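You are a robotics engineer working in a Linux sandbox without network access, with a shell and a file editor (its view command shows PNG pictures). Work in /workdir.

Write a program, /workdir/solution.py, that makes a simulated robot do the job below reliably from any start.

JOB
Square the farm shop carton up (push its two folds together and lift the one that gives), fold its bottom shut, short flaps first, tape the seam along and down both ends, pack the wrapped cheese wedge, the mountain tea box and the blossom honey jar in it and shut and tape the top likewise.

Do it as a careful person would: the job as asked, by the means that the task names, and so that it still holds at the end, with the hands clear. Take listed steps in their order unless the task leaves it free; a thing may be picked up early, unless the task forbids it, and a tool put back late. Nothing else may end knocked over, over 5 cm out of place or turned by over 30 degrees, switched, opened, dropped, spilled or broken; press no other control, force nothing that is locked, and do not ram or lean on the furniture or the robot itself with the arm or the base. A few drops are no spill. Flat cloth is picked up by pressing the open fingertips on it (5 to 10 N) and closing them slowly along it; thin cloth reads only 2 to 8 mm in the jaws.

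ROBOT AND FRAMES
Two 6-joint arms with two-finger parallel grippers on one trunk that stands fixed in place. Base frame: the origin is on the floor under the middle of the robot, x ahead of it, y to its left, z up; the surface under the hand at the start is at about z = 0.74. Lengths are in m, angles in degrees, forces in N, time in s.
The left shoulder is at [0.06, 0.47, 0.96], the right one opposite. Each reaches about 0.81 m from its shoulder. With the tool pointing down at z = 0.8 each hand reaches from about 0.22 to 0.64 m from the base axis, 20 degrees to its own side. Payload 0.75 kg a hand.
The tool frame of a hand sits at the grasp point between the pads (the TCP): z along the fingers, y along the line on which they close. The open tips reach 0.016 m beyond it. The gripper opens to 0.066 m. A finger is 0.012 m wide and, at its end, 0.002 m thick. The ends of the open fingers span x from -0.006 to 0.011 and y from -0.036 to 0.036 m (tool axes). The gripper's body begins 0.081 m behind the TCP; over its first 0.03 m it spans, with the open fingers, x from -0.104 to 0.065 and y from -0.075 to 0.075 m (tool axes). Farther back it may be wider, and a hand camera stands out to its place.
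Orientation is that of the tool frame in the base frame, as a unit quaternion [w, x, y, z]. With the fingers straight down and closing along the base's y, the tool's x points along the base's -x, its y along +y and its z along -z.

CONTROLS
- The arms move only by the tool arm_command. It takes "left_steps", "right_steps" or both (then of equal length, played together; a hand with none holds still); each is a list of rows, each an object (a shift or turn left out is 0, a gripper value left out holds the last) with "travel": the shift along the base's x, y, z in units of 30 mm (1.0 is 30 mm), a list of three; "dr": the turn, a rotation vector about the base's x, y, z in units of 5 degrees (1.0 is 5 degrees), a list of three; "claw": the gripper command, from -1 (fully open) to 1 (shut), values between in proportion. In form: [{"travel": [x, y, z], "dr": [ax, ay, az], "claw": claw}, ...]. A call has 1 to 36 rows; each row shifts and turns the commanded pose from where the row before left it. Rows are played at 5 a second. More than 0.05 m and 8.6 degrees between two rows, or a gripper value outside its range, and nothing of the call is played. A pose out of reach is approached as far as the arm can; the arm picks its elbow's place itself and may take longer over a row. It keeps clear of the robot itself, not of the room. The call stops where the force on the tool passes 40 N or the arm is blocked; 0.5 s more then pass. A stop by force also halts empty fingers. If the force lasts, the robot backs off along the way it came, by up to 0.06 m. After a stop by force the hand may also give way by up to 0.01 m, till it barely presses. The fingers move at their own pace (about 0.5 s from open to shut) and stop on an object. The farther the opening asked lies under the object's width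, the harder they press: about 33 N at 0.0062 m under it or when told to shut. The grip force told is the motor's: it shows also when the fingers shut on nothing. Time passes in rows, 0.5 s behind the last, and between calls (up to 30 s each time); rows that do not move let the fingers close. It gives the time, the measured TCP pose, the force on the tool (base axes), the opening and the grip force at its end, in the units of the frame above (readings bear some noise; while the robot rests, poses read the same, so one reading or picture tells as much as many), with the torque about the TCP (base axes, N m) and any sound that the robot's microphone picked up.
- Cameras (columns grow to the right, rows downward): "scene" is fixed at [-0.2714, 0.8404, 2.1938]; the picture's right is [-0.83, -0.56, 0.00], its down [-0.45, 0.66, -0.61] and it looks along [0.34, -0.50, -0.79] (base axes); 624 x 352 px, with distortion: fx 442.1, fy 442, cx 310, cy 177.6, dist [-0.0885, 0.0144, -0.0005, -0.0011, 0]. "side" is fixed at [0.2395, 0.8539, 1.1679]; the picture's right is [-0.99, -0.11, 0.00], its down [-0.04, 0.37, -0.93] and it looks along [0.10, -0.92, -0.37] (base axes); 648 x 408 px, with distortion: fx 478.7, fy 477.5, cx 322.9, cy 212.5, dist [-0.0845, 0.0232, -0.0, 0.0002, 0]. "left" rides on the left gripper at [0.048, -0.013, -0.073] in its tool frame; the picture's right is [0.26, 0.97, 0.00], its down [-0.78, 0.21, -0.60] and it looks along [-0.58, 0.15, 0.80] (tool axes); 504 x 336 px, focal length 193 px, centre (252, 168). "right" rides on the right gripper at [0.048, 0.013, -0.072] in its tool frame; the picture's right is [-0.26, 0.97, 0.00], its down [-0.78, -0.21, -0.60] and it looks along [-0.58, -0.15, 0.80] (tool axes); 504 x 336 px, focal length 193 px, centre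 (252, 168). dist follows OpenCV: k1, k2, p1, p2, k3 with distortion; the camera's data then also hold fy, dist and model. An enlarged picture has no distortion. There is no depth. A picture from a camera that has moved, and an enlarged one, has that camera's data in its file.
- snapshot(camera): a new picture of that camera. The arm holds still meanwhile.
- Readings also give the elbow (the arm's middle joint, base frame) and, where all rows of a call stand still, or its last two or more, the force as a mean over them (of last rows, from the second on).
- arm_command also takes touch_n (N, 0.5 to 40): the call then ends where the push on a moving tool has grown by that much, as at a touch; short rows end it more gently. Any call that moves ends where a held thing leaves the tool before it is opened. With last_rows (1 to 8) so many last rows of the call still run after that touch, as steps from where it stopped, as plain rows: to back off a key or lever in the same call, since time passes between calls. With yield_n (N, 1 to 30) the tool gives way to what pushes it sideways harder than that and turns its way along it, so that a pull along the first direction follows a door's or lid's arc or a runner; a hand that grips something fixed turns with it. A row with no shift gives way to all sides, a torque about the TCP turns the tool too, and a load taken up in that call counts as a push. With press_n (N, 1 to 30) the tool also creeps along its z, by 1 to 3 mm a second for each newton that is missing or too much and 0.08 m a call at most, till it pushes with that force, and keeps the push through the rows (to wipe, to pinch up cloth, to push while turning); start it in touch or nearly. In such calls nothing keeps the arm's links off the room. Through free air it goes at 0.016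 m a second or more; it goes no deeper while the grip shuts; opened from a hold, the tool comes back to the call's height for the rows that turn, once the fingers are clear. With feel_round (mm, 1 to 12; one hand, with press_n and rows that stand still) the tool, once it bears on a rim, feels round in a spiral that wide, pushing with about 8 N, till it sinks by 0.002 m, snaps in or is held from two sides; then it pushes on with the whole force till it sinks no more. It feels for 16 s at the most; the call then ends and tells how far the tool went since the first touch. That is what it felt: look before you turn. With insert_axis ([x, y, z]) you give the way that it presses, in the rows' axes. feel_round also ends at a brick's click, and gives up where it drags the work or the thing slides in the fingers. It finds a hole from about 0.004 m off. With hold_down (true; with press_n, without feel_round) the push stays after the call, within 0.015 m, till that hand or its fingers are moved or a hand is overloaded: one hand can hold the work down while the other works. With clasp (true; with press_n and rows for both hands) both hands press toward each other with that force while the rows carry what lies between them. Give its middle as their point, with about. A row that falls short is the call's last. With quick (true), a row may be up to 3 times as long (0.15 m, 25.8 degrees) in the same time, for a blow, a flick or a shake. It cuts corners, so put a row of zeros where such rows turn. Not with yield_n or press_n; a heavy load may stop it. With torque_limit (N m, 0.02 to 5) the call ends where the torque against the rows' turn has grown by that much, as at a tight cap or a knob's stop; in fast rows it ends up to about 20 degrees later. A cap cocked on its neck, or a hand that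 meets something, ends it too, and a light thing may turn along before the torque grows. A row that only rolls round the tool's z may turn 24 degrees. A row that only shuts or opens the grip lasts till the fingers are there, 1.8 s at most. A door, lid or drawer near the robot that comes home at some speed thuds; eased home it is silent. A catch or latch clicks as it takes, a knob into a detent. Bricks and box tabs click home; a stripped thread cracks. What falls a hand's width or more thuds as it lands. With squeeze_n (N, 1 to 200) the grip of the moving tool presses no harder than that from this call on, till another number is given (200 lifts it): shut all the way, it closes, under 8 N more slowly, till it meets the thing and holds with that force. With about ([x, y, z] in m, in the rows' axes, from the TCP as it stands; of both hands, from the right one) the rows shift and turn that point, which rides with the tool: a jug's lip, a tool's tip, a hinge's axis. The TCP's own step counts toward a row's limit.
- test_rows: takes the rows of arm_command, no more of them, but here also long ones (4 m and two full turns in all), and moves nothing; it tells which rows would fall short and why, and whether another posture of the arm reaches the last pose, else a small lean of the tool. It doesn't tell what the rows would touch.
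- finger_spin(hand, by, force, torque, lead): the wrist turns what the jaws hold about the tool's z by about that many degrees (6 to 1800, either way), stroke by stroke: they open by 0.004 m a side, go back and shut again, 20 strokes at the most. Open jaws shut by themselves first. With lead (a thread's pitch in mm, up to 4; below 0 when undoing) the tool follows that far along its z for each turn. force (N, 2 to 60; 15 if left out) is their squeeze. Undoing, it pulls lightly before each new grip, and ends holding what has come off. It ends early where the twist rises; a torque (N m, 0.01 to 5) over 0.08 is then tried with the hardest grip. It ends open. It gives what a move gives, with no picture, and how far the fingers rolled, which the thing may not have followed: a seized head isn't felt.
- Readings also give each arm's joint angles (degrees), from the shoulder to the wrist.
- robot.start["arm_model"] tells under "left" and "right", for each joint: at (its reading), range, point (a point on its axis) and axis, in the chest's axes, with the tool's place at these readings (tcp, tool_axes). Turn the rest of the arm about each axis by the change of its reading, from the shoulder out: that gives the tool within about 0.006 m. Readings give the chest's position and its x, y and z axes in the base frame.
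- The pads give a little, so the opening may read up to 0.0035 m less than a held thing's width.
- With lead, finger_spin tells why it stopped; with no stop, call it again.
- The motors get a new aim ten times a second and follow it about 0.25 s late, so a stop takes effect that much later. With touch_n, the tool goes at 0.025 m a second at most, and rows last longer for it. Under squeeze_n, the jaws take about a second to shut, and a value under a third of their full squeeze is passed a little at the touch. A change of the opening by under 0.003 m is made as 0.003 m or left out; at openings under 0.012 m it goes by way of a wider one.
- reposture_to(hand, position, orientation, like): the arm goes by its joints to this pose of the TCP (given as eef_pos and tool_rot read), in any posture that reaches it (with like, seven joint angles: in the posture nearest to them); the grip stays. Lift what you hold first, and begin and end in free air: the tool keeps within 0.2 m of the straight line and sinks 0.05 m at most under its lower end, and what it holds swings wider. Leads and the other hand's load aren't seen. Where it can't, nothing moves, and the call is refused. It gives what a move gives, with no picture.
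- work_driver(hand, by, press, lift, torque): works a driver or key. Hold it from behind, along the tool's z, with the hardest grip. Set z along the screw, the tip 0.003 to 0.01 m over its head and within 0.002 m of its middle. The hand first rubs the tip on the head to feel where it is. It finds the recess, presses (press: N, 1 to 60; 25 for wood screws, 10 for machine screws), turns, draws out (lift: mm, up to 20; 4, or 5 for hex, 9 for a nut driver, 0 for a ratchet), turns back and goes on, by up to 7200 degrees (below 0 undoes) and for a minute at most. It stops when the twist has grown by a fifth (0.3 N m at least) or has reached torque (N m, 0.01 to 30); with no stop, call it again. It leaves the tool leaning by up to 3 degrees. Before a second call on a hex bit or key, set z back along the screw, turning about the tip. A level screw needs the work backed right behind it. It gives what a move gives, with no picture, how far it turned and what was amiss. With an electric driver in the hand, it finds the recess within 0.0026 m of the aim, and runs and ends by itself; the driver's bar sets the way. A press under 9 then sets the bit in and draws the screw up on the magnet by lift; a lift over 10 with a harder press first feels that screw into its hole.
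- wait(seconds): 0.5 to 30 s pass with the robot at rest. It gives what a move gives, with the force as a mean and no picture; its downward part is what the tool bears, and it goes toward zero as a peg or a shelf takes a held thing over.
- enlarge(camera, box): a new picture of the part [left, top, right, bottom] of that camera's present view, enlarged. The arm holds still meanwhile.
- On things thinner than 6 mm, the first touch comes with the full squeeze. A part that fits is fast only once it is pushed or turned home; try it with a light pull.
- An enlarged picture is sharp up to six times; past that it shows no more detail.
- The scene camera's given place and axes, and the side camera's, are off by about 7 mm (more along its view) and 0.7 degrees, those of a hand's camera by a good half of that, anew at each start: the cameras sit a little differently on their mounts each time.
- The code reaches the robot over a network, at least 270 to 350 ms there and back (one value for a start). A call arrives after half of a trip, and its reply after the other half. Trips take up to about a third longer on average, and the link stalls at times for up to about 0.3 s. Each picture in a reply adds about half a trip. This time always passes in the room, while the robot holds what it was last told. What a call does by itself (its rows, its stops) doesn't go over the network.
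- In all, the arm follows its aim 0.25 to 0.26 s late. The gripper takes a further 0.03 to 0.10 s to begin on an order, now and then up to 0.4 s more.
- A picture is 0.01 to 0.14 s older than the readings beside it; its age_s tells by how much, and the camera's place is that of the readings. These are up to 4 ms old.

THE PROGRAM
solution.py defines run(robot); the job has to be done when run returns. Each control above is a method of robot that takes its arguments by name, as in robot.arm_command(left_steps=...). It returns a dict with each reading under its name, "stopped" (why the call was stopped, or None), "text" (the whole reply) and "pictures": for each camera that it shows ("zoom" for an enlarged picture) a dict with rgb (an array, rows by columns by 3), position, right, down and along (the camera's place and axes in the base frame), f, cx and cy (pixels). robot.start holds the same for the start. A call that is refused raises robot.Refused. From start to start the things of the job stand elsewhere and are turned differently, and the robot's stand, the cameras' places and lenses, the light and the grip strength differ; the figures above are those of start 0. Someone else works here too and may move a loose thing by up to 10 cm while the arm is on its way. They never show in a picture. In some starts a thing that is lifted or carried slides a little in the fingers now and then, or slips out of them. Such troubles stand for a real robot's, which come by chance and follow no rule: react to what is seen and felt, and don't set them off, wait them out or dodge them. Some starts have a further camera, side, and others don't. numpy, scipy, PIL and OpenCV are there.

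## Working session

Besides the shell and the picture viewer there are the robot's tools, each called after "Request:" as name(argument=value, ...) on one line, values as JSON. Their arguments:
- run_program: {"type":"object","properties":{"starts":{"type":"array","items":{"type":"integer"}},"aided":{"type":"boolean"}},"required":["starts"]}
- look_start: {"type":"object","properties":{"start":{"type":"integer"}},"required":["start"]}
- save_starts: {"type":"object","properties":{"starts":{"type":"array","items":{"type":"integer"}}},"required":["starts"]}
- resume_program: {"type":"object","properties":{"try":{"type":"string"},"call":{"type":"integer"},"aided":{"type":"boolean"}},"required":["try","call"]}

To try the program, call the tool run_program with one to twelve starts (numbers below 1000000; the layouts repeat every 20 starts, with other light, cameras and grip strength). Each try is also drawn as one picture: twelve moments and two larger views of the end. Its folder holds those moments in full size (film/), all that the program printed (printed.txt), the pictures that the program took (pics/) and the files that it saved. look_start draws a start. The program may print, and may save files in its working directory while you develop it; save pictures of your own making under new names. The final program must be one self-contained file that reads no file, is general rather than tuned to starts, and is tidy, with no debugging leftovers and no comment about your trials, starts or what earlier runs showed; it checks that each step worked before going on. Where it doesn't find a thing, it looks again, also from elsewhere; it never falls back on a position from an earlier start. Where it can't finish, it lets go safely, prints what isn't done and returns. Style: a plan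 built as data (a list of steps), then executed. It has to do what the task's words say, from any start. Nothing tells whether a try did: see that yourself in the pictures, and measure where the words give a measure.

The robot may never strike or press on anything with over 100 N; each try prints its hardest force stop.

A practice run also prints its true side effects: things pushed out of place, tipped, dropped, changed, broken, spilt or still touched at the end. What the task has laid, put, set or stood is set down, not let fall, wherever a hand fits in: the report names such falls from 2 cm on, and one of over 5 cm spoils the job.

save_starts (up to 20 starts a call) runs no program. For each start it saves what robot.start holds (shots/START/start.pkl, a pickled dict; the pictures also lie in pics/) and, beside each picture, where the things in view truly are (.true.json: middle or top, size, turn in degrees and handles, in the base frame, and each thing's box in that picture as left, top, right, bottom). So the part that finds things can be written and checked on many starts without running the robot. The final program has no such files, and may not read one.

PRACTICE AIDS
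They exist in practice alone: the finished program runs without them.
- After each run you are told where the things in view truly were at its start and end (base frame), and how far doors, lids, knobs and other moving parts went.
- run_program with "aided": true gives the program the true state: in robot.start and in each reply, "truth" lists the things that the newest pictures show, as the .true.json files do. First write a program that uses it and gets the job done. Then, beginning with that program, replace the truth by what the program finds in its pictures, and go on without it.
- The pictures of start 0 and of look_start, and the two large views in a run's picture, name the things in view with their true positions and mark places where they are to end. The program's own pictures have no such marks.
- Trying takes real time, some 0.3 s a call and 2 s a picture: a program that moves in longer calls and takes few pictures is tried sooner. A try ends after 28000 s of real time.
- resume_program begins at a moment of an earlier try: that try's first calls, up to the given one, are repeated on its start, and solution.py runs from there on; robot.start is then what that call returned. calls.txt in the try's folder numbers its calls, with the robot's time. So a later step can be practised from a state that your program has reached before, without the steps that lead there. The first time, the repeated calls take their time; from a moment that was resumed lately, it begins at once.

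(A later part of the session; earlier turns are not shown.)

View /workdir/v/a.png

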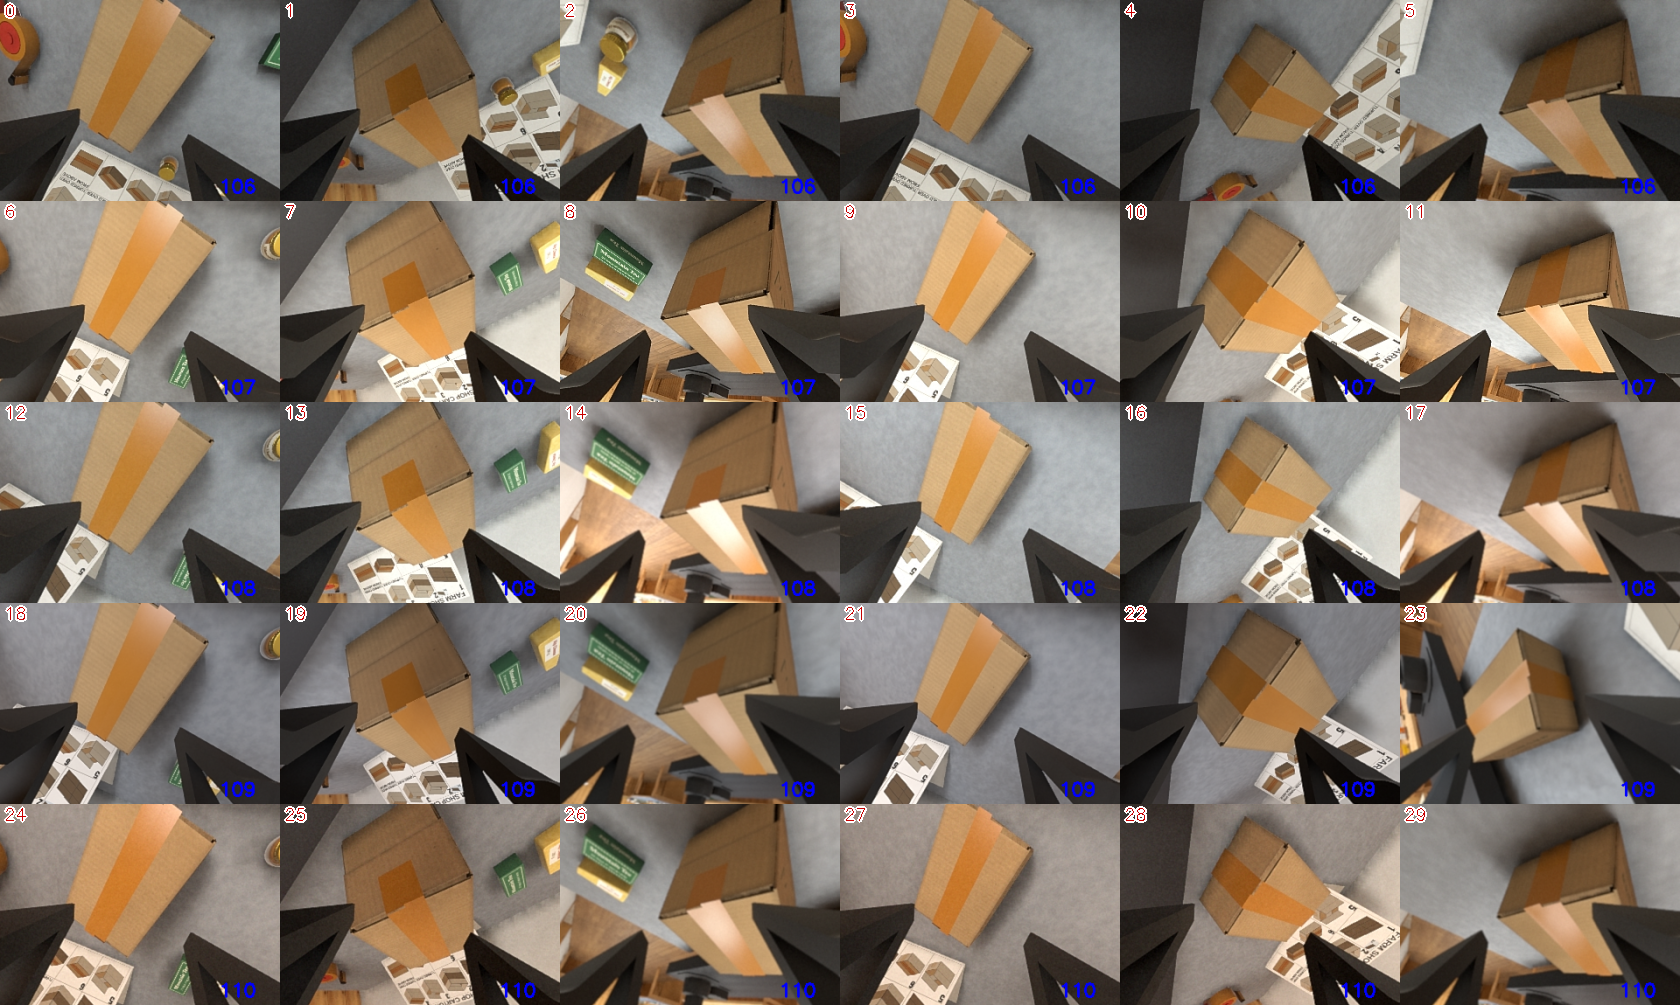

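```bash
cd /workdir && wc -l src/*.py && cat src/d5_tape.py | head -420
```

```text
   219 src/a_geom.py
   229 src/b_arms.py
   417 src/c_vision.py
   165 src/d1_find.py
   275 src/d2_goods.py
   239 src/d3_carton.py
   188 src/d4_flaps.py
   477 src/d5_tape.py
   107 src/e_plan.py
   144 src/z_dev.py
  2460 total


# ---------------------------------------------------------------------------------------------
# Steps: the tape gun
# ---------------------------------------------------------------------------------------------

DROOP = 42                      # the gun's head sinks by this much, till its tail bears on the hand
USUAL_SEAT = vec(0.003, 0, 0.005, -4, 1, 0)     # its shift in the fingers, and its turn about its own axes
FLEX = 7                        # degrees by which it gives in the fingers, per N m
NOSE = 0.196                    # from the grip to where the head rests on the table
SKID = 0.014                    # the head slides forward as the handle is laid down
HEAD_WEIGHT = 3                 # as if it hung at the roller
WALL = END + ROLLER_RADIUS      # where the roller touches an end wall
FLAP_TOP = LONG_HINGE + BOARD / 2
FACINGS = (-90, 0, 90)          # of the near wall, the top and the far wall; on these the gun has:
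TWIST = (0, -5, -10)            # a roll about its handle in the fingers
LEAN = (18, 16, 0)              # a lean onto the roller's right end
TOE_IN = (-8, 2, 6)             # a turn about their normal
LANE = (0.012, 0.014, 0.008)    # an aim to the left of the seam, since pressing and rolling send it right
SHOVE = 0.009                   # by so much as soon as it is pressed
HOVER = vec(0.009, 0.007, -0.008)       # how far off its aim the lifted roller is when it lands well
LIFTED = 2 * ROLLER_RADIUS      # at this height it has no lean, lest it slide off its tail
WALL_RIPS = 3                   # so often the roll is heard along an end wall
SHIFTS = vec(-0.011, 0.011, -0.022, 0.022)      # across the seam, where the tape won't stick
SWING = {way: Pose(vec(0.37 - 0.08 * cos(way), -0.47 - 0.08 * sin(way), 0.95), rz(180 + way) @ DOWN)
         for way in range(30, 331, 30)}         # the hand's poses that turn the hanging gun on the spot
OVER_CARTON = 1.07              # a hand at this height carries the gun clear of the carton
TAIL_TO_NOSE = 0.257
GUN_BED = vec(0.42, -0.62, 0)                   # a place where it is easily taken


def shove_gun(job, kind):
    """With the fingertips, tips a gun that stands on edge onto its side plate, or draws one that
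    lies flat toward the open table."""
    rig, frame = job.rig, table_frame(job.places[kind])
    head, plate = kind.parts[1][1], kind.parts[-1][1]
    spot = np.r_[head.mean(0)[:2], head[:, 2].max()]
    if kind in (GUN_ON_ROLLER, GUN_ON_ROLL):
        way = Y * np.sign(plate[0, 1])
        spot, way, push = spot - 0.05 * way - Z * 0.015, frame.R @ way, 0
    else:
        way, push = (GUN_BED - frame.place(kind.grip)) * (1, 0.4, 0), 10
    spot, shift = frame.place(spot), way * 0.09 / norm(way)
    for tilt, yaw in itertools.product((0, -15, 15), (0, 90, -90, 180)):
        touch = tips_at(spot, leaning(heading(spot - SHOULDER["right"]), tilt, yaw), opening=0.02)
        if reachable("right", touch, touch + shift) and is_clear(job, kind, hand_room(touch), 0.004):
            rig.travel({"right": touch + Z * 0.05}, above=0.95)
            pressed = (touch + Z * -0.003).but(push=Z * -push)
            rig.move({"right": touch + Z * 0.008}, {"right": pressed}, {"right": pressed + shift},
                     {"right": touch + shift + Z * 0.06}, step=0.008, free=0)
            return
    raise Failed("the tape gun is out of the right hand's reach")


def hang_gun(job):
    """Lifts the gun by its tail till it hangs, and lays it down with its roll up. The hand leans
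    at first, so that the gun goes down on the right side."""
    rig, arm, held = job.rig, job.rig["right"], job.held
    rest = table_frame(GUN_BED) @ Pose(TAIL - Z * 0.003, rz(180 * (held.thing is UPTURNED_GUN)) @ held.pose.R.T)
    arc = [Pose(rest.p + TAIL_TO_NOSE * vec(1 - cos(angle), 0, sin(angle)), ry(-lean) @ rest.R)
           for angle, lean in ((80, 30), (65, 24), (50, 16), (35, 8), (20, 0), (10, 0))]
    arm.load = (0.4, np.zeros(3))
    rig.move({"right": raised("right", arm.aim.but(opening=None), TABLE + TAIL_TO_NOSE + 0.03)}, step=0.015, free=0)
    rig.travel({"right": arc[0] + Z * 0.03}, above=1.2 * (arm.aim.p[1] > -0.25), free=0)
    rig.move(*({"right": pose} for pose in arc[:3]), step=0.012, free=0)
    arm.load = (0.1, np.zeros(3))
    rig.move(*({"right": pose} for pose in arc[3:]), step=0.012, free=0)
    lower_gun(job, rest)


def lower_gun(job, rest):
    """Lowers the gun's handle to the table and lets go. If it has slid in the fingers, it is there early."""
    rig, arm = job.rig, job.rig["right"]
    arm.load, arm.contact = (0.0, TIP), TIP
    rig.move({"right": rest + Z * 0.03}, step=0.008, rest=2, free=0)
    afloat = arm.lag[2]
    for height in np.linspace(0.0225, 0.0015, 4):
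        moved = rig.move({"right": rest + Z * height}, step=0.006, rest=2, free=0, must=False)
        if not moved or arm.lag[2] > afloat + 0.004:
            break
    let_go(job)
    rig.move({"right": hover(rest)}, rest=1)


def grip_gun(job):
    """Closes the right hand lightly on the gun's handle. If the gun lies badly, it is first set
    right. Unless the robot itself has moved it, it belongs where it is found."""
    job.rig.travel({"right": PARK["right"]}, above=ALOFT)
    find(job, GUN)
    for _ in range(8):
        kind = next(kind for kind in GUNS if kind in job.places)
        usual = grips(GUN, (0, -10)) if kind is GUN else []
        by_tail = [Pose(TAIL - Z * 0.008 if kind is GUN else kind.grip, rz(yaw) @ DOWN, WIDE)
                   for yaw in (0, 180) if kind in (GUN, UPTURNED_GUN)]
        grip = next((grip for grip in usual + by_tail if can_hold(job, "right", kind, job.places[kind], grip)), None)
        as_usual = any(grip is other for other in usual)
        if grip and not pick_up(job, "right", kind, grip, 10 if as_usual else 200, 0.95):
            continue
        place = job.held.taken_from if job.held else job.places[kind]
        if job.gun_home is None or not job.gun_astray and norm((place - job.gun_home)[:2]) > 0.035:
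            job.gun_home = place
        job.gun_astray = True
        if as_usual:
            job.gun_grip, job.gun_seat = grip, USUAL_SEAT
            return
        if grip:
            hang_gun(job)
        else:
            shove_gun(job, kind)
        find(job, GUN)
    raise Failed("the tape gun could not be picked up")


def lift_gun(job):
    """Lifts the gun's handle in a light grip while its head stays down, and then grips it hard."""
    rig, arm = job.rig, job.rig["right"]
    grip_gun(job)
    arm.load = (0.15, np.zeros(3))
    rig.move(*({"right": pose} for pose in gun_lift(job, job.held.taken_from)[1:]), step=0.012, rest=2, free=0)
    rig.grip("right", 0)
    arm.load = (0.25, vec(0.04, 0, 0.05))
    rig.move({"right": raised("right", arm.aim, 0.93)}, free=0)


def swing_gun(job, goal):
    """Carries the hanging gun to a pose, low over the free part of the table, turning it the way
    that the wrist allows."""
    def roll_of(pose):
        return inverse("right", pose)[5]

    rig, arm = job.rig, job.rig["right"]
    if arm.aim.p[1] > -0.3 or arm.aim.R[2, 2] > -cos(15):
        entry = min(SWING.values(), key=lambda pose: abs(roll_of(pose) - roll_of(arm.aim)))
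        rig.travel({"right": entry}, above=OVER_CARTON, free=0)
    first, last = roll_of(arm.aim), roll_of(goal)
    stops = [pose for pose in SWING.values() if min(first, last) < roll_of(pose) < max(first, last)]
    rig.move(*({"right": pose} for pose in stops[::1 if first > last else -1] + [goal]), swing=8, free=0)


def take_gun(job):
    """Brings the gun to the carton's far end. If it has slid in the fingers, it is taken anew."""
    for tries_left in (2, 1, 0):
        lift_gun(job)
        swing_gun(job, SWING[270])
        job.nudge, job.trim = np.zeros(3), np.zeros(3)
        job.rig.travel(gun_at(job, WALL + 0.015, LIFTED, 72), above=OVER_CARTON, free=0)
        measure_gun(job)
        slide = job.gun_seat - USUAL_SEAT
        if not tries_left or abs(slide[0]) < 0.012 and slide[2] < 0.007 and slide[4] < 5.5:
            return
        return_gun(job)


def gun_in_hand(seat):
    pose = Pose(seat[:3] + X * 0.01, ry(-DROOP)) @ grips(GUN, [0])[0].inverted
    return Pose(np.zeros(3), turn(pose.R @ seat[3:6])) @ pose


def measure_gun(job):
    """Renews the gun's seat in the hand, and the carton's place across the seam. The left camera
    sees the roll and the carton. The right one sees the handle, but from so near that it only
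    tells its direction."""
    def gun(seat):
        return [(colour, (right.tool @ gun_in_hand(seat)).place(corners)) for colour, corners in HELD_GUN]

    def carton(values):
        return job.carton @ Pose(values[:3], rz(values[3]))

    left, right = (job.rig.look(side) for side in SIDES)
    left.known[:] = right.known[:] = True
    right.maps["tape"], right.weight = 0 * right.value, 0.3
    cameras = left.camera(), right.camera()
    seats = [USUAL_SEAT] + [job.gun_seat + (0, 0, 0, 0, 0, pitch) for pitch in (0, -7, 7)]
    fits = [fit_outline([left, right], gun, np.r_[seat, 0, 0, 0], (0.008, 0.0015, 0.004, 6, 4, 6, *[0.003] * 3),
                        (30, 15, 7, 3), lambda values: (cameras[0], cameras[1] + values[6:])) for seat in seats]
    fit = max(fits, key=lambda fit: fit.matched @ (1, right.weight))
    if fit.matched[1] < 15 or abs(fit.values[4]) > 15:
        raise Failed("the tape gun is not in the hand as it should be")
    job.gun_seat = fit.values[:6]
    job.rig["right"].contact = gun_in_hand(job.gun_seat).place(ROLLER)
    fit = fit_outline([left], lambda values: carton_parts(carton(values), 90, [90] * 4, 90), np.zeros(4),
                      (0.005, 0.008, 0.002, 2))
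    if fit.support > 0.5:
        job.carton = carton(fit.values * (0, 1, 0, 1))


def gun_lift(job, place):
    """The hand's way up from the gun lying at a place, leaving the gun's head where it is."""
    pose = table_frame(place) @ job.gun_grip.but(opening=None)
    return [pose] + [drawn_in("right", pose + NOSE * (pose.R[:, 0] * (1 - cos(angle)) + Z * sin(angle)), 0.585)
                     for angle in np.linspace(0, DROOP + 10, 5)[1:]]


def return_gun(job):
    """Lays the gun down head first."""
    rest, *lower, top = gun_lift(job, job.gun_home - rz(job.gun_home[2]) @ X * SKID)
    swing_gun(job, raised("right", top, 0.93))
    job.rig.move(*({"right": pose} for pose in [top] + lower[::-1]), step=0.015, free=0)
    lower_gun(job, rest)


def check_gun(job):
    """Looks whether the gun lies where it was, and sets it right if it does not."""
    for _ in range(3):
        find(job, GUN)
        off = job.places.get(GUN, np.inf) - job.gun_home
        if norm(off[:2]) < 0.03 and abs(wrap(off[2])) < 15:
            job.gun_astray = False
            return
        lift_gun(job)
        return_gun(job)
    raise Failed("the tape gun is not back in its place")


def facing_at(along, height):
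    return np.sign(along) * np.interp(height, (0, ROLLER_RADIUS), (90, 0))


def gun_at(job, along, height, pitch, force=(0, 0, 0)):
    """The right hand's waypoint for the roller's middle at a place along the seam and a height over
    the flaps, the handle raised by pitch and the roller pressing with a force. Lean and toe-in keep
    the gun's tail against the hand; the lean is less where the wrist would straighten."""
    facing = facing_at(along, height)
    twist, most, toe_in, lane = (np.interp(facing, FACINGS, values) for values in (TWIST, LEAN, TOE_IN, LANE))
    most = np.interp(height, (ROLLER_RADIUS, LIFTED), (most, -3))
    in_hand = gun_in_hand(job.gun_seat * (1, 0, 1, 0, 1, 0) + (0, 0, 0, twist, 0, 0))
    ahead, _, normal = ry(facing).T
    middle, push = vec(along, lane, FLAP_TOP + height) + job.nudge + job.trim, job.carton.R @ force
    hands = []
    for lean in np.arange(min(most, 0), most + 0.5):
        roller = job.carton @ Pose(middle + normal * ROLLER_HALF * abs(sin(lean)),
                                   turn(-toe_in * normal) @ turn(lean * ahead) @ ry(pitch) @ rx(90))
        hand = roller @ (in_hand.inverted + -ROLLER)
        flex = turn(FLEX * np.cross(roller.p - hand.p, push + Z * HEAD_WEIGHT))
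        hand = Pose(hand.p, flex @ hand.R, push=push)
        joints = true_joints("right", hand, job.rig["right"].errors)
        if hands and joints is not None and joints[4] - job.rig["right"].errors[4] < 14:
            break
        hands.append(hand)
    return {"right": hands[-1]}


def roller_seen(job, hand):
    return (job.carton.inverted @ hand @ gun_in_hand(job.gun_seat)).place(ROLLER)


def trim_aim(job, station, gains, offset=0):
    """Looks, and corrects the aim by how far the roller would miss a station if it were sent there."""
    measure_gun(job)
    arm, (along, height) = job.rig["right"], station[:2]
    goal = vec(along, np.interp(facing_at(along, height), FACINGS, LANE) - SHOVE, FLAP_TOP + height) + job.nudge
    miss = roller_seen(job, gun_at(job, *station)["right"] @ arm.aim.inverted @ arm.pose) - goal - offset
    job.trim -= np.clip(miss, -0.025, 0.025) * gains
    return miss


def roll(job, *stations, step=0.004):
    """Moves the gun, and returns what the tape was heard to do: "rip" as it comes off the roll,
    "snap" as it parts."""
    job.rig.heard = ""
    job.rig.move(*(gun_at(job, *station) for station in stations), step=step, swing=step * 500, rest=2, free=0)
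    sounds = re.findall("rip|snap", job.rig.heard)
    job.stuck |= "rip" in sounds and len(stations[-1]) > 3
    return sounds


def gun_lag(job):
    return job.rig["right"].lag @ job.carton.R


def pressing(station, share):
    return *station[:3], station[3] * share


def lifted(station):
    along, height, pitch, force = station
    return along - 0.012 * np.sign(force[0]), height - 0.007 * np.sign(force[2]), pitch


def slipped_off(job, station):
    return gun_lag(job) @ station[3] > 0.012 * norm(station[3])


def set_roller(job, station, watched, onward=None):
    """Presses the roller on, and returns the sounds. Just past an edge, it feels its way onward or
    back till it neither slips off that edge nor tears the tape by leaving a gap; on the corner
    above a wall it would bear too little moment. Where it is watched, it is then slid to where it
    should be, but set down anew where it has skipped a part of the seam, is about to drop off its
    end or may have its own end in it."""
    gap, sounds, on_top, farthest = False, [], station[1] > 0, -np.inf
    for attempt in range(8):
        roll(job, lifted(station), step=0.008)
        if watched and on_top and attempt == 0:
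            trim_aim(job, lifted(station), 1, HOVER)
        news = roll(job, pressing(station, 0), step=0.008) + roll(job, station, step=0.008)
        on_corner = not on_top and attempt < 4 and job.rig["right"].moment[1] < 0.75
        slipped = on_corner or slipped_off(job, station)
        sounds, gap = sounds + news, not slipped and ("snap" in news or gap and not news)
        if onward is not None and (slipped or gap):
            roll(job, lifted(station), step=0.008)
            job.nudge += 0.005 * onward * (1 if slipped else -1)
        elif not watched:
            return sounds
        else:
            along, across, _ = trim_aim(job, station, vec(0.6, 0.8, 0.8) * (station[3] == 0))
            farthest = max(farthest, along)
            if farthest > -0.007 and along < 0.007 and across < 0.009 or not on_top or attempt > 3:
                return sounds + roll(job, station)
    raise Failed("the roller would not stay on the carton")


def trials(job):
    """Yields the factor for the roller's force, for one try after another. Where the tape has
    stuck it tries again harder, and else it shifts the aim across the seam."""
    lane, untried, share = job.nudge[1], list(SHIFTS), 1
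    for attempt in range(10):
        job.stuck = False
        yield share
        if job.stuck and (attempt == 0 or job.nudge[1] != lane):
            lane, untried, share = job.nudge[1], list(SHIFTS), 1.2
            continue
        untried = [shift for shift in untried if abs(lane + shift) < 0.035]
        if not untried:
            break
        job.nudge[1], share = lane + untried.pop(0), 1.15
    raise Failed("the tape would not stick")


def tape_wall(job, stations, watched, onward=None):
    """Rolls up or down an end wall till enough tape has come off the roll in one piece, and returns
    the station where it has. If it only began too late, it begins again from farther back."""
    sounds = []
    for share in trials(job):
        for _ in range(3):
            sounds, heard = (sounds + set_roller(job, pressing(stations[0], share), watched, onward))[-1:], 0
            for at, station in enumerate(stations[1:], 1):
                news = roll(job, pressing(station, share))
                sounds, heard = sounds + news, at if news else heard
                on_top = onward is not None and slipped_off(job, station)
                if on_top or at - heard > 5:
                    break
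                if sounds[-WALL_RIPS:] == ["rip"] * WALL_RIPS:
                    return station
            roll(job, lifted(stations[0] if on_top else station), step=0.008)
            if not on_top and (not heard or at - heard > 4):
                break
            job.nudge[2] += 0.005 * np.sign(stations[0][1] - stations[1][1]) * (-1 if on_top else 1)


def tape_seam(job, stations, watched, onward=None):
    """Rolls along the seam to the last station or the seam's end, and returns where the tape was
    last heard. Where it falls silent or tears, the roller goes back there for another try."""
    heard = 0
    for share in trials(job):
        first = max(heard - 1, 0)
        set_roller(job, pressing(stations[first], share), watched, None if first else onward)
        level, patience = -np.inf, 0.048
        for at, station in list(enumerate(stations))[first + 1:]:
            along, sounds = station[0], roll(job, pressing(station, share))
            if "snap" in sounds:
                break
            if sounds:
                heard, patience = at, 0.034
            level = max(level, gun_lag(job)[2]) if along < -0.085 else -np.inf
            silence, dropped = stations[heard][0] - along, gun_lag(job)[2] < level - 0.0035
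            at_end = sounds and along + gun_lag(job)[0] < -0.086
            if (at_end or dropped or station is stations[-1]) and silence < 0.03:
                return stations[heard][0]
            if dropped or silence > patience:
                break
            if watched and at == first + 4 and heard > first:
                trim_aim(job, pressing(station, share), 0.8 * Y)
        roll(job, lifted(station), step=0.008)


def cut_tape(job, last):
    """Tips the gun over its roller till the blade meets the wall and the tape is heard to snap."""
    roll(job, (-WALL, last[1] + 0.006, last[2], X * 2))
    job.nudge[2] = 0
    for height, pitch in itertools.product((-0.048, -0.038), (45, 51, 57, 63)):
        if roll(job, (-WALL, height, pitch, X * (3 if pitch < 50 else 4)))[-1:] == ["snap"]:
            return
    raise Failed("the tape was not cut")


def tape_far_end(job):
    """The handle stands steeply here, to clear the left hand."""
    rig = job.rig
    rig.move(gun_at(job, WALL + 0.015, -0.046, 76), step=0.012, rest=2)
    tape_wall(job, [(WALL, height, 76, X * -9) for height in np.arange(-0.046, -0.003, 0.006)], watched=True)
    measure_gun(job)
    job.carton += job.carton.R @ X * (roller_seen(job, rig["right"].pose)[0] - WALL)
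    job.nudge[2] = job.trim[2] = 0
    job.trim[0] -= 0.008
    roll(job, (WALL + 0.003, -0.012, 76))
    trim_aim(job, (WALL + 0.003, -0.012, 76), X)
    roll(job, (WALL + 0.004, 0.004, 75), (END + 0.002, 0.02, 73))
    seam = [(along, ROLLER_RADIUS, 72, Z * -10) for along in np.arange(0.103, 0.015, -0.007)]
    job.taped_to = tape_seam(job, seam, watched=True, onward=-X) + job.nudge[0] + job.trim[0]


def tape_near_end(job):
    """The left hand makes way while the tape holds the flaps, and then steadies the carton from
    behind the gun."""
    rig = job.rig
    pitches = (15, 15) if job.carton.p[2] > UPRIGHT else (24, 39)       # to clear the platform

    def seam(first, last, spacing):
        return [(along, ROLLER_RADIUS, np.interp(along, (-0.11, 0.04), (35, 46)), Z * -10)
                for along in np.arange(first, last, -spacing)]

    left = rig["left"].aim.but(push=np.zeros(3))
    rig.move({"left": left.back(0.025)}, {"left": left + job.carton.R @ vec(-0.01, 0.15, 0.05)}, step=0.015, free=0)
    job.nudge[0], job.trim = 0, np.clip(job.trim, -0.008, 0.008) * Y
    roll(job, *((job.taped_to, LIFTED, pitch) for pitch in range(72, 45, -5)), step=0.008)
    job.taped_to = tape_seam(job, seam(job.taped_to + 0.008, -0.075, 0.007), watched=False)
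    hold = tips_at(job.carton.place((0.01, 0.02, FLAP_TOP)), leaning(-124, 45, 170), TIP - Y * WIDE / 2, opening=WIDE)
    rig.travel({"left": raised("left", hold + job.carton.R @ vec(0, 0.12, 0.07), 0)}, free=0)
    rig.move({"left": hold + job.carton.R @ vec(0, 0.02, 0.04)}, {"left": hold + Z * 0.01}, rest=2)
    rig.move({"left": hold.but(push=Z * -14)}, step=0.003, rest=2, free=0)
```

```bash
cd /workdir && ls runs/107_start111 runs/107_start111/film | head -40; grep -n -i "stop" runs/107_start111/calls.txt | head; sed -n 420,480p src/d5_tape.py; cat src/e_plan.py
```

```text
runs/107_start111:
calls.txt
film
film.png
pics
printed.txt
solution.py

runs/107_start111/film:
00_0s.png
01_26s.png
02_56s.png
03_103s.png
04_135s.png
05_177s.png
06_221s.png
07_276s.png
08_358s.png
09_511s.png
10_638s.png
11_787s.png
    rig.move({"left": hold.but(push=Z * -14)}, step=0.003, rest=2, free=0)
    last = tape_seam(job, seam(job.taped_to, -0.16, 0.004), watched=False)
    wall = [(-WALL, height, np.interp(height, (-0.06, -0.02), pitches[::-1]), X * 7)
            for height in np.arange(-0.018, -0.07, -0.006)]
    roll(job, (last, LIFTED, 35), (-WALL - 0.015, LIFTED, 35), step=0.008)
    rig.move({"left": hold.but(push=job.carton.R @ vec(-3, 0, -14))}, rest=1, free=0)
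    cut_tape(job, tape_wall(job, wall, watched=False, onward=-Z))
    rig.move(gun_at(job, -WALL - 0.025, -0.03, 50), gun_at(job, -WALL - 0.03, 0.04, 50), step=0.01, free=0)
    rig.move({"left": hold.back(0.07)}, step=0.015, free=0)
    rig.travel({"left": PARK["left"]}, above=ALOFT)


def bare_spots(job, side, spots, normal):
    """How many of some spots on a face of the carton are seen to have no tape on them, looking
    just like the card on either side. As glare can make tape look so, it looks from elsewhere too."""
    rig, middle = job.rig, job.carton.place(spots.mean(0))
    clear = job.carton.p[2] + FLAP_TOP + 0.04

    def eye(pose):
        return pose.place(rig[side].camera.p)

    def facing(pose):
        return (eye(pose) - middle) @ job.carton.R @ normal / norm(eye(pose) - middle)

    def look_from(pose):
        """Which spots are in sight, and which look like card."""
        rig.travel({side: pose}, above=clear)
        view = rig.look(side)
        pixels = view.project(job.carton.place(spots + vec(0.011, -0.011, 0.045, -0.045)[:, None, None] * Y))
        tones = np.array([sample(view.saturation, pixels), np.log(sample(view.value, pixels) + 1)])
        return (sample(view.past_fingers.astype(float), pixels).min(0) > 0.9,
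                np.linalg.norm(tones[:, :2] - tones[:, 2:], axis=0).min(0) < 0.07)

    poses = viewpoints(rig[side], middle, vec(0.22, 0.28) + 0.35 * np.ptp(spots[:, 0]), clear, (25, 35, 45), 0.1, 0.61)
    best = max(map(facing, poses), default=0)
    if best < 0.2:
        return 0
    used = [nearest(side, [pose for pose in poses if facing(pose) > best - 0.08])]
    bare = np.logical_and(*look_from(used[0]))
    while bare.any() and len(used) < 3:
        used.append(max((pose for pose in poses if facing(pose) > best - 0.2),
                        key=lambda pose: min(norm(eye(pose) - eye(other)) for other in used)))
        in_sight, like_card = look_from(used[-1])
        bare &= like_card | ~in_sight
    rig.travel({side: PARK[side]}, above=clear)
    return int(bare.sum())


def check_tape(job):
    measure_carton(job, (90, 90, 90, 90))
    job.rig.travel(PARK, above=ALOFT)
    down = FLAP_TOP - vec(0.015, 0.032, 0.05)
    faces = [("seam", "left", block(np.linspace(-0.1, 0.1, 12), [0], [FLAP_TOP]), Z),
             ("near end", "left", block([-END], [0], down), -X),
             ("far end", "right", block([END], [0], down), X)]
    for name, side, spots, normal in faces:
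        if bare_spots(job, side, spots, normal):
            raise Failed(f"the tape has a gap at the {name}")


# ---------------------------------------------------------------------------------------------
# The plan
# ---------------------------------------------------------------------------------------------

@dataclass
class Step:
    name: str
    action: callable
    back: int = 0               # after a failure, the work is taken up so many steps earlier


def shutting(end, fold_long_flaps):
    return [Step("have the carton at the work place", place_carton),
            Step(f"fold the {end}'s long flaps", fold_long_flaps, back=1),
            Step("take the tape gun", take_gun, back=2),
            Step(f"tape the {end}'s far end", tape_far_end, back=3),
            Step(f"tape the {end}'s seam and near end", tape_near_end, back=4),
            Step("put the tape gun back", return_gun, back=-1),
            Step("check the tape gun's place", check_gun),
            Step(f"check the {end}'s tape", check_tape, back=7)]


PLAN = [
    Step("find the flat carton and calibrate the arms", calibrate_arms),
    Step("set the goods aside", make_room),
    Step("slide the flat carton between the arms", centre_carton),
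    Step("square the carton up", square_carton, back=1),
    Step("stand it bottom up", stand_bottom_up),
    Step("fold the bottom's short flaps", fold_bottom_short_flaps),
    Step("turn the seam toward the robot", turn_to_work_place),
    *shutting("bottom", fold_both_long_flaps),
    Step("turn the carton upright", turn_upright),
    Step("spread the top's long flaps", spread_long_flaps),
    Step("pack the cheese wedge", partial(pack, thing=CHEESE, along=0.062, roll=20)),
    Step("pack the tea box", partial(pack, thing=TEA, along=-0.062, roll=-20)),
    Step("pack the honey jar", partial(pack, thing=JAR, along=0, roll=0)),
    Step("fold the top's short flaps", fold_top_short_flaps),
    *shutting("top", fold_top_long_flaps)]
TRIES = 3                       # of any one step


def make_safe(job):
    """Lifts the hands clear, and puts back what one of them still holds."""
    rig, held = job.rig, job.held
    rig.wait(1)                 # fingers that have lost their load are still closing
    if held and rig[held.side].opening < held.thing.grip_width / 2:
        let_go(job)
    for side, arm in rig.arms.items():
        if not (job.held and held.side == side):
            rig.grip(side, max(arm.opening, 0.02))
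    drawn = {side: arm.aim.but(opening=None, push=np.zeros(3)).back(0.03) for side, arm in rig.arms.items()}
    rig.move(drawn, {side: raised(side, pose + Z * 0.08, 0.96) for side, pose in drawn.items()}, step=0.012, free=0)
    if job.held:
        rig.travel({side: PARK[side] for side in SIDES if side != held.side}, above=ALOFT)
        if held.thing is GUN:
            return_gun(job)
        elif held.thing in GUNS:
            let_go(job)
        else:
            set_down(job, held.taken_from)
    rig.travel(PARK, above=ALOFT)


def give_up_hold(job):
    """Lowers what could not be put back till it meets something, and lets go."""
    side = job.held.side
    job.rig.send("arm_command", **{side + "_steps": [{"travel": [0, 0, -0.3]}] * ROWS_PER_CALL}, touch_n=15)
    job.rig[side].restart()
    let_go(job)


def recover(job):
    """Empties the hands, and finds out how things stand after a step has failed."""
    for tries_left in reversed(range(TRIES)):
        try:
            if job.held and not tries_left:
                give_up_hold(job)
            make_safe(job)
            look_again(job)
            if job.gun_astray:
                check_gun(job)
            return
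        except Exception as failure:
            print(f"Could not clear the hands and look again: {failure}.")
    if job.held:
        give_up_hold(job)


def run(robot):
    job, number, failures = Job(robot), 0, [0] * len(PLAN)
    while number < len(PLAN):
        step = PLAN[number]
        try:
            step.action(job)
            number += 1
            continue
        except Exception as failure:
            print(f"Could not {step.name}: {failure}.")
        failures[number] += 1
        recover(job)
        if failures[number] == TRIES:
            print("Not done: " + "; ".join(step.name for step in PLAN[number:]) + ".")
            return
        number -= step.back
    print("The carton is packed and taped.")
```

```bash
cd /workdir && cat src/b_arms.py; sed -n 90,219p src/a_geom.py
```

```text
# ---------------------------------------------------------------------------------------------
# Moving the arms
# ---------------------------------------------------------------------------------------------

JOINT_PLAY = vec(0.16, 0.56, 0.48, 0.19, 0.24, 0.18)    # degrees by which a joint trails its order
JOINT_SAG = vec(0, 0.09, 0.07, 0.5, 0.4, 1.0)           # degrees per N m of the arm's own weight
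JOINT_GIVE = vec(0.45, 0.2, 0.2, 0.6, 0.55, 0.8)        # degrees per N m of a load or a push
ELBOW_STEP = 10                                         # degrees in a row, at the most
ROWS_PER_CALL = 36

# An arm's errors: its joints' offsets, its base's tilt and shift, its camera's turn and shift.
OFFSETS, BASE_TILT, BASE_SHIFT = slice(0, 6), slice(6, 8), slice(8, 11)
CAMERA_TURN, CAMERA_SHIFT = slice(11, 14), slice(14, 17)
ERROR_SPREAD = np.r_[2, 0.5, 0.5, 3, 3, 3, [0.25] * 2, [0.003] * 3, [0.35] * 3, [0.003] * 3]


def true_pose(side, joints, errors):
    tool, tilt = forward(side, joints + errors[OFFSETS]), turn([*errors[BASE_TILT], 0])
    return Pose(SHOULDER[side] + errors[BASE_SHIFT] + tilt @ (tool.p - SHOULDER[side]), tilt @ tool.R)


def true_joints(side, pose, errors):
    back = turn([*errors[BASE_TILT], 0]).T
    return inverse(side, Pose(SHOULDER[side] + back @ (pose.p - SHOULDER[side] - errors[BASE_SHIFT]),
                              back @ pose.R))


def joint_torques(side, q, forces):
    """The torque on each joint from (point, force, number of joints that carry it) entries."""
    _, points, axes = chain(side, q)
    torques = np.zeros(6)
    for point, force, carried_by in forces:
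        torques[:carried_by] += (axes * np.cross(point - points, force)).sum(1)[:carried_by]
    return torques


def own_weight(side, q):
    pose, (shoulder, _, elbow, wrist, _, _), _ = chain(side, q)
    masses = [(0.3 * shoulder + 0.7 * elbow, 0.8, 2), (0.65 * elbow + 0.35 * wrist, 0.32, 3),
              (0.2 * elbow + 0.8 * wrist, 0.41, 4), (pose.place([0, 0, -0.16]), 0.12, 5),
              (pose.place([-0.02, 0, -0.09]), 0.6, 6)]
    return joint_torques(side, q, [(at, -9.81 * mass * Z, n) for at, mass, n in masses])


class Arm:
    """One arm: turns true poses into orders, allowing for its joints' offsets, play and give."""

    def __init__(self, side, start):
        self.side = side
        self.errors = np.zeros_like(ERROR_SPREAD)
        self.load = (0.0, TIP)          # mass in the hand, and where it acts
        self.contact = TIP              # where pushes act
        self.take_reading(start)
        self.restart()
        self.order = forward(side, self.joints - JOINT_SAG * own_weight(side, self.joints))
        self.camera = mounting(self, start["pictures"][side])

    def take_reading(self, reply):
        side = self.side
        w, x, y, z = reply[side + "_tool_rot"]
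        self.read = Pose(vec(*reply[side + "_eef_pos"]), Rotation.from_quat([x, y, z, w]).as_matrix())
        self.joints = np.delete(vec(*reply[side + "_joint angles"]), 2) * JOINT_SIGN[side]
        self.opening, self.moment = reply[side + "_grip_width"], vec(*reply[side + "_moment"])

    def restart(self):
        """After a stop the robot takes the pose that it has reached as its order."""
        self.order, self.aim = self.read, self.pose
        self.drag, self.trim = np.zeros(6), np.zeros(6)

    @property
    def pose(self):
        return true_pose(self.side, self.joints, self.errors)

    @property
    def lag(self):
        """How far the tool is from where it was sent."""
        return self.pose.p - self.aim.p

    def correct(self, share):
        error = np.r_[self.lag, turn_of(self.pose.R @ self.aim.R.T)]
        if norm(error[:3]) < 0.04:
            self.trim -= share * error

    def row_to(self, target):
        """The row that takes the tool to a nearby true pose."""
        side = self.side
        before, q = true_joints(side, self.aim, self.errors), true_joints(side, target, self.errors)
        if q is None:
            raise Failed(f"a pose is out of the {side} arm's reach")
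        if before is not None:
            self.drag = np.clip(self.drag + wrap(q - before) / 0.3, -1, 1)
        mass, middle = self.load
        effort = joint_torques(side, q, [(target.place(self.contact), target.push, 6),
                                         (target.place(middle), 9.81 * mass * Z, 6)])
        wanted = forward(side, q - self.errors[OFFSETS] + JOINT_PLAY * self.drag
                         - JOINT_SAG * own_weight(side, q) + JOINT_GIVE * effort)
        shift = wanted.p + self.trim[:3] - self.order.p
        spin = turn_of(turn(self.trim[3:]) @ wanted.R @ self.order.R.T)
        shift *= min(1, 0.049 / (norm(shift) + 1e-9))
        spin *= min(1, 8.5 / (norm(spin) + 1e-9))
        self.order, self.aim = Pose(self.order.p + shift, turn(spin) @ self.order.R), target
        row = {"travel": (shift / 0.03).tolist(), "dr": (spin / 5).tolist()}
        if target.opening is not None:
            row["claw"] = claw(target.opening)
        return row


def mounting(arm, picture):
    """The pose of a hand's camera in its tool frame."""
    tool = forward(arm.side, arm.joints)
    axes = Rotation.from_matrix(np.array([picture[key] for key in ("right", "down", "along")]).T)
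    return Pose(tool.R.T @ (picture["position"] - tool.p), tool.R.T @ axes.as_matrix())


def claw(opening):
    return float(np.clip(1 - 2 * opening / WIDE, -1, 1))


def between(a, b, share):
    return Pose(a.p + (b.p - a.p) * share, turn(turn_of(b.R @ a.R.T) * share) @ a.R, b.opening,
                a.push + (b.push - a.push) * share)


def unhurried(before, row):
    """A row, split up where an elbow would have to hurry: the effort would read as a force on the tool."""
    ends = [[inverse(side, end[side]) for end in (before, row)] for side in row]
    count = 1 + int(max((abs(b[2] - a[2]) for a, b in ends if a is not None and b is not None), default=0) / ELBOW_STEP)
    return [{side: between(before[side], row[side], k / count) for side in row} for k in range(1, count + 1)]


class Rig:
    """Both arms and the robot's controls."""

    def __init__(self, robot):
        self.robot = robot
        self.arms = {side: Arm(side, robot.start) for side in SIDES}
        self.heard = ""

    def __getitem__(self, side):
        return self.arms[side]

    def send(self, control, **arguments):
        try:
            reply = getattr(self.robot, control)(**arguments)
        except self.robot.Refused as refusal:
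            raise Failed(f"the robot refused a call: {refusal}")
        for arm in self.arms.values():
            arm.take_reading(reply)
        self.heard += reply["text"].partition("heard")[2].partition("\n")[0]
        return reply

    def move(self, *ways, step=0.03, swing=7, rest=0, free=0.5, must=True):
        """Moves in straight lines through waypoints, each a dict of poses by side.

        step and swing limit each row, and rest adds rows that stand still. free is the share of
        the remaining error that later moves make up for: 0 where a hand touches something.
        Returns whether the move ran to its end; with must, a stop is a failure.
        """
        last = {side: self[side].aim for way in ways for side in way}
        rows = []
        for way in ways:
            count = max(1, *(int(np.ceil(max(norm(pose.p - last[side].p) / step,
                                             norm(turn_of(pose.R @ last[side].R.T)) / swing) - 1e-6))
                             for side, pose in way.items()))
            rows += [{side: between(last[side], way.get(side, last[side]), k / count) for side in last}
                     for k in range(1, count + 1)]
            last.update(way)
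        if any(norm(drawn_in(side, pose).p - pose.p) > 0.03 for row in rows for side, pose in row.items()):
            raise Failed("a move leads out of the arms' reach")
        rows = [{side: drawn_in(side, pose) for side, pose in row.items()} for row in rows + [last] * rest]
        rows = [part for before, row in zip([{side: self[side].aim for side in last}] + rows, rows)
                for part in unhurried(before, row)]
        shortfalls = 0
        while rows:
            reply = self.send("arm_command", **{side + "_steps": [self[side].row_to(row[side])
                                                                  for row in rows[:ROWS_PER_CALL]] for side in last})
            short = re.search(r"out of reach.*?row (\d+)", reply["text"])
            rows, shortfalls = rows[int(short[1]) if short else ROWS_PER_CALL:], shortfalls + bool(short)
            if short or reply["stopped"]:
                for side in last:
                    self[side].restart()
            astray = short and not rows and any(norm(self[side].pose.p - last[side].p) > 0.012 for side in last)
            if astray or shortfalls > 6 or reply["stopped"] and not short:
                if must:
                    raise Failed("an arm was stopped on its way")
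                return False
        for side in last:
            self[side].correct(free)
        return True

    def travel(self, targets, above=0.0, free=0.5):
        """Swings by the joints to far poses, with the hands no lower than at either end of the way.

        Each hand first rises to the height `above`, and comes down from there at the end.
        """
        starts = {side: self[side].aim for side in targets}
        high = [{side: raised(side, pose, above) for side, pose in end.items()} for end in (starts, targets)]
        ends = {side: [inverse(side, end[side]) for end in high] for side in targets}
        if any(q is None for pair in ends.values() for q in pair):
            raise Failed("a pose is out of the arms' reach")
        count = int(max(np.abs(b - a).max() for a, b in ends.values()) / 5) + 1
        ways = [{side: pose.but(opening=None, push=np.zeros(3)) for side, pose in high[0].items()}]
        for k in range(1, count + 1):
            ways.append({})
            for side, (a, b) in ends.items():
                pose = forward(side, a + (b - a) * k / count)
                floor = min(lowest(end[side]) for end in high)
                ways[-1][side] = raised(side, pose.but(opening=targets[side].opening), floor)
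        ways += [{side: between(high[1][side], pose, k / 10) for side, pose in targets.items()}
                 for k in range(1, 10) if any(high[1][side].p[2] > pose.p[2] + 0.1 for side, pose in targets.items())]
        self.move(*ways, targets, step=0.03, swing=8, rest=2, free=free)

    def grip(self, side, opening, squeeze=200):
        """Sets the opening, waits for the fingers and returns the opening that they reached."""
        rows = [{"claw": claw(opening)}] + [{}] * (2 if opening else 6)
        for _ in range(3):
            reply = self.send("arm_command", **{side + "_steps": rows}, squeeze_n=squeeze)
            if not reply["stopped"] and "out of reach" not in reply["text"]:
                break
            self[side].restart()
        return self[side].opening

    def wait(self, seconds):
        self.send("wait", seconds=seconds)

    def look(self, side):
        return View(self[side], self.robot.snapshot(camera=side)["pictures"][side])


def rounded(xs, ys, zs, radius):
    """A block with rounded edges."""
    ball = block((-1, 0, 1), (-1, 0, 1), (-1, 0, 1))
    ball = ball[ball.any(1)]
    cores = block(*((low + radius, high - radius) for low, high in (xs, ys, zs)))
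    points = (cores[:, None] + radius * ball / np.linalg.norm(ball, axis=1, keepdims=True)).reshape(-1, 3)
    return points[ConvexHull(points).vertices]


def drum(x, y, radius, zs, corners=24):
    angles = np.arange(corners) * 360 / corners
    return np.array([[x + radius * cos(a), y + radius * sin(a), z] for z in zs for a in angles])


@dataclass(frozen=True)
class Pose:
    """A pose of a tool; as a waypoint it may also set the opening and a force to push with."""
    p: np.ndarray
    R: np.ndarray
    opening: float = None
    push: np.ndarray = field(default_factory=lambda: np.zeros(3))

    def __add__(self, shift):
        return replace(self, p=self.p + shift)

    def __matmul__(self, inner):
        return replace(inner, p=self.place(inner.p), R=self.R @ inner.R)

    def but(self, **changes):
        return replace(self, **changes)

    def place(self, points):
        return np.asarray(points) @ self.R.T + self.p

    def back(self, distance):
        return self + self.R[:, 2] * -distance

    @property
    def inverted(self):
        return Pose(-self.p @ self.R, self.R.T)


# ---------------------------------------------------------------------------------------------
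# The arms' kinematics and the shape of a hand
# ---------------------------------------------------------------------------------------------

SHOULDER = {"left": vec(0.06, 0.47, 0.96), "right": vec(0.06, -0.47, 0.96)}
JOINT_SIGN = {"left": vec(-1, 1, 1, -1, 1, -1), "right": np.ones(6)}
UPPER_ARM, FOREARM, HAND = vec(0.0596, 0, 0.3), 0.3, 0.1997
EASY_RANGE = vec((-120, 120), (-40, 66), (28, 146), (-160, 160), (13, 112), (-162, 162))
STRETCH = 0.6                           # the farthest that a wrist is sent from its shoulder
WRIST_BEND = 123                        # the most that it is bent
WIDE = 0.066
TIP = vec(0.0025, 0, 0.016)             # midway between the two fingertips
HAND_POINTS = np.concatenate([
    block([-0.003, 0.008], [-0.035, 0.035], [0.016]),                   # fingertips
    block([-0.012, 0.016], [-0.044, 0.044], [-0.006]),
    block([-0.024, 0.024], [-0.059, 0, 0.059], [-0.04]),                # knuckles
    block([-0.03, 0.03], [-0.076, -0.038, 0, 0.038, 0.076], [-0.078]),  # rail
    block([-0.115, -0.07], [-0.022, 0.022], [-0.1, -0.143]),            # camera bracket
    block([-0.035, 0.035], [-0.035, 0.035], [-0.14, -0.2])])            # wrist
HAND_CAMERA = block([0.065], [-0.026, 0.026], [-0.081])


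def chain(side, q):
    """The tool's pose, and a point on each joint's axis with that axis, for joint angles q."""
    base = rz(q[0])
    upper = base @ ry(q[1])
    fore = upper @ ry(q[2] - 90)
    rolled = fore @ rx(q[3])
    hand = rolled @ ry(q[4])
    shoulder = SHOULDER[side]
    elbow = shoulder + upper @ UPPER_ARM
    wrist = elbow + fore[:, 0] * FOREARM
    pose = Pose(wrist + hand[:, 0] * HAND, hand @ rx(q[5]) @ ry(90))
    points = np.array([shoulder, shoulder, elbow, wrist, wrist, wrist])
    return pose, points, np.array([Z, base[:, 1], base[:, 1], fore[:, 0], rolled[:, 1], hand[:, 0]])


def forward(side, q):
    return chain(side, q)[0]


def inverse(side, pose):
    """The joint angles for a pose, with the elbow up and the wrist bent down; None if too far."""
    w = pose.p - pose.R[:, 2] * HAND - SHOULDER[side]
    out, upper = np.hypot(w[0], w[1]), norm(UPPER_ARM)
    spread = (upper ** 2 + w @ w - FOREARM ** 2) / (2 * upper * norm(w))
    if spread > 1:
        return None
    slant = np.degrees(np.arctan2(out, w[2]) - np.arccos(spread))
    q1, q2 = heading(w), slant - heading(UPPER_ARM[[2, 0]])
    pitch = heading([out - upper * sin(slant), upper * cos(slant) - w[2]])
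    m = (rz(q1) @ ry(pitch)).T @ pose.R @ ry(-90)
    q5 = np.degrees(np.arccos(np.clip(m[0, 0], -1, 1)))
    return vec(q1, q2, pitch + 90 - q2, heading([-m[2, 0], m[1, 0]]), q5, heading([m[0, 2], m[0, 1]]))


def reachable(side, *poses):
    """Whether the arm takes these poses with room to spare in every joint."""
    joints = [inverse(side, pose) for pose in poses]
    return all(q is not None and (q > EASY_RANGE[:, 0]).all() and (q < EASY_RANGE[:, 1]).all()
               for q in joints)


def tips_at(point, R, spot=TIP, **more):
    """The pose that puts a spot of the hand, by default between the fingertips, on a point."""
    return Pose(np.asarray(point, float) - R @ spot, R, **more)


def lowest(pose):
    return pose.place(HAND_POINTS)[:, 2].min()


def raised(side, pose, height):
    """The pose lifted till no part of the hand is below a height, and drawn in to stay in reach."""
    pose = drawn_in(side, pose + Z * max(0, height - lowest(pose)), STRETCH - 0.005)
    q = inverse(side, pose)
    if q is None or q[4] < WRIST_BEND:
        return pose
    eased = forward(side, np.r_[q[:4], WRIST_BEND, q[5]])
    return pose.but(p=eased.p, R=eased.R)


def drawn_in(side, pose, stretch=STRETCH):
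    outward = (pose.back(HAND).p - SHOULDER[side]) * (1, 1, 0)
    rise = pose.back(HAND).p[2] - SHOULDER[side][2]
    return pose + outward * min(0, np.sqrt(max(stretch ** 2 - rise ** 2, 0)) / norm(outward) - 1)
```

```bash
cd /workdir && cat runs/107_start111/printed.txt | tail -20; grep -n -i -E "force|stop" runs/107_start111/calls.txt | head -10; sed -n 1,3p runs/107_start111/calls.txt | cut -c1-300; cat lg.sh st.sh; ls runs | grep -E "start(11|31|51|111)$"
```

```text
Could not take the tape gun: an arm was stopped on its way.
Could not take the tape gun: an arm was stopped on its way.
Could not take the tape gun: an arm was stopped on its way.
Not done: take the tape gun; tape the bottom's far end; tape the bottom's seam and near end; put the tape gun back; check the tape gun's place; check the bottom's tape; turn the carton upright; spread the top's long flaps; pack the cheese wedge; pack the tea box; pack the honey jar; fold the top's short flaps; have the carton at the work place; fold the top's long flaps; take the tape gun; tape the top's far end; tape the top's seam and near end; put the tape gun back; check the tape gun's place; check the top's tape.
1 5.4 s arm_command
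2 8.1 s arm_command
3 8.4 s snapshot
#!/bin/bash
# lg.sh RUN_start STEP_FROM [STEP_TO] [grep -v pattern]
f=$(ls -d runs/$1)/log.txt; awk -v a=$2 -v b=${3:-$2} '/^== /{k=$2} k>=a&&k<=b' $f | grep -v "${4:-^zzzz}" | grep -v '^  File\|^    [a-z]\|^Trace\|^ *[~^]' | sed 's/  */ /g; s/\[ /[/g; s/ \]/]/g; s/\b0\././g;' | cut -c1-${W:-200}
#!/bin/bash
for d in runs/$1_*; do echo "$(basename $d): $(grep '^==' $d/log.txt | tail -1)"; grep -h "FAILED\|Error\|TEXT [^N]\|thud" $d/log.txt | cut -c1-${W:-190}; done
048_start11
085_start11
086_start11
097_start31
105_start51
107_start111
```

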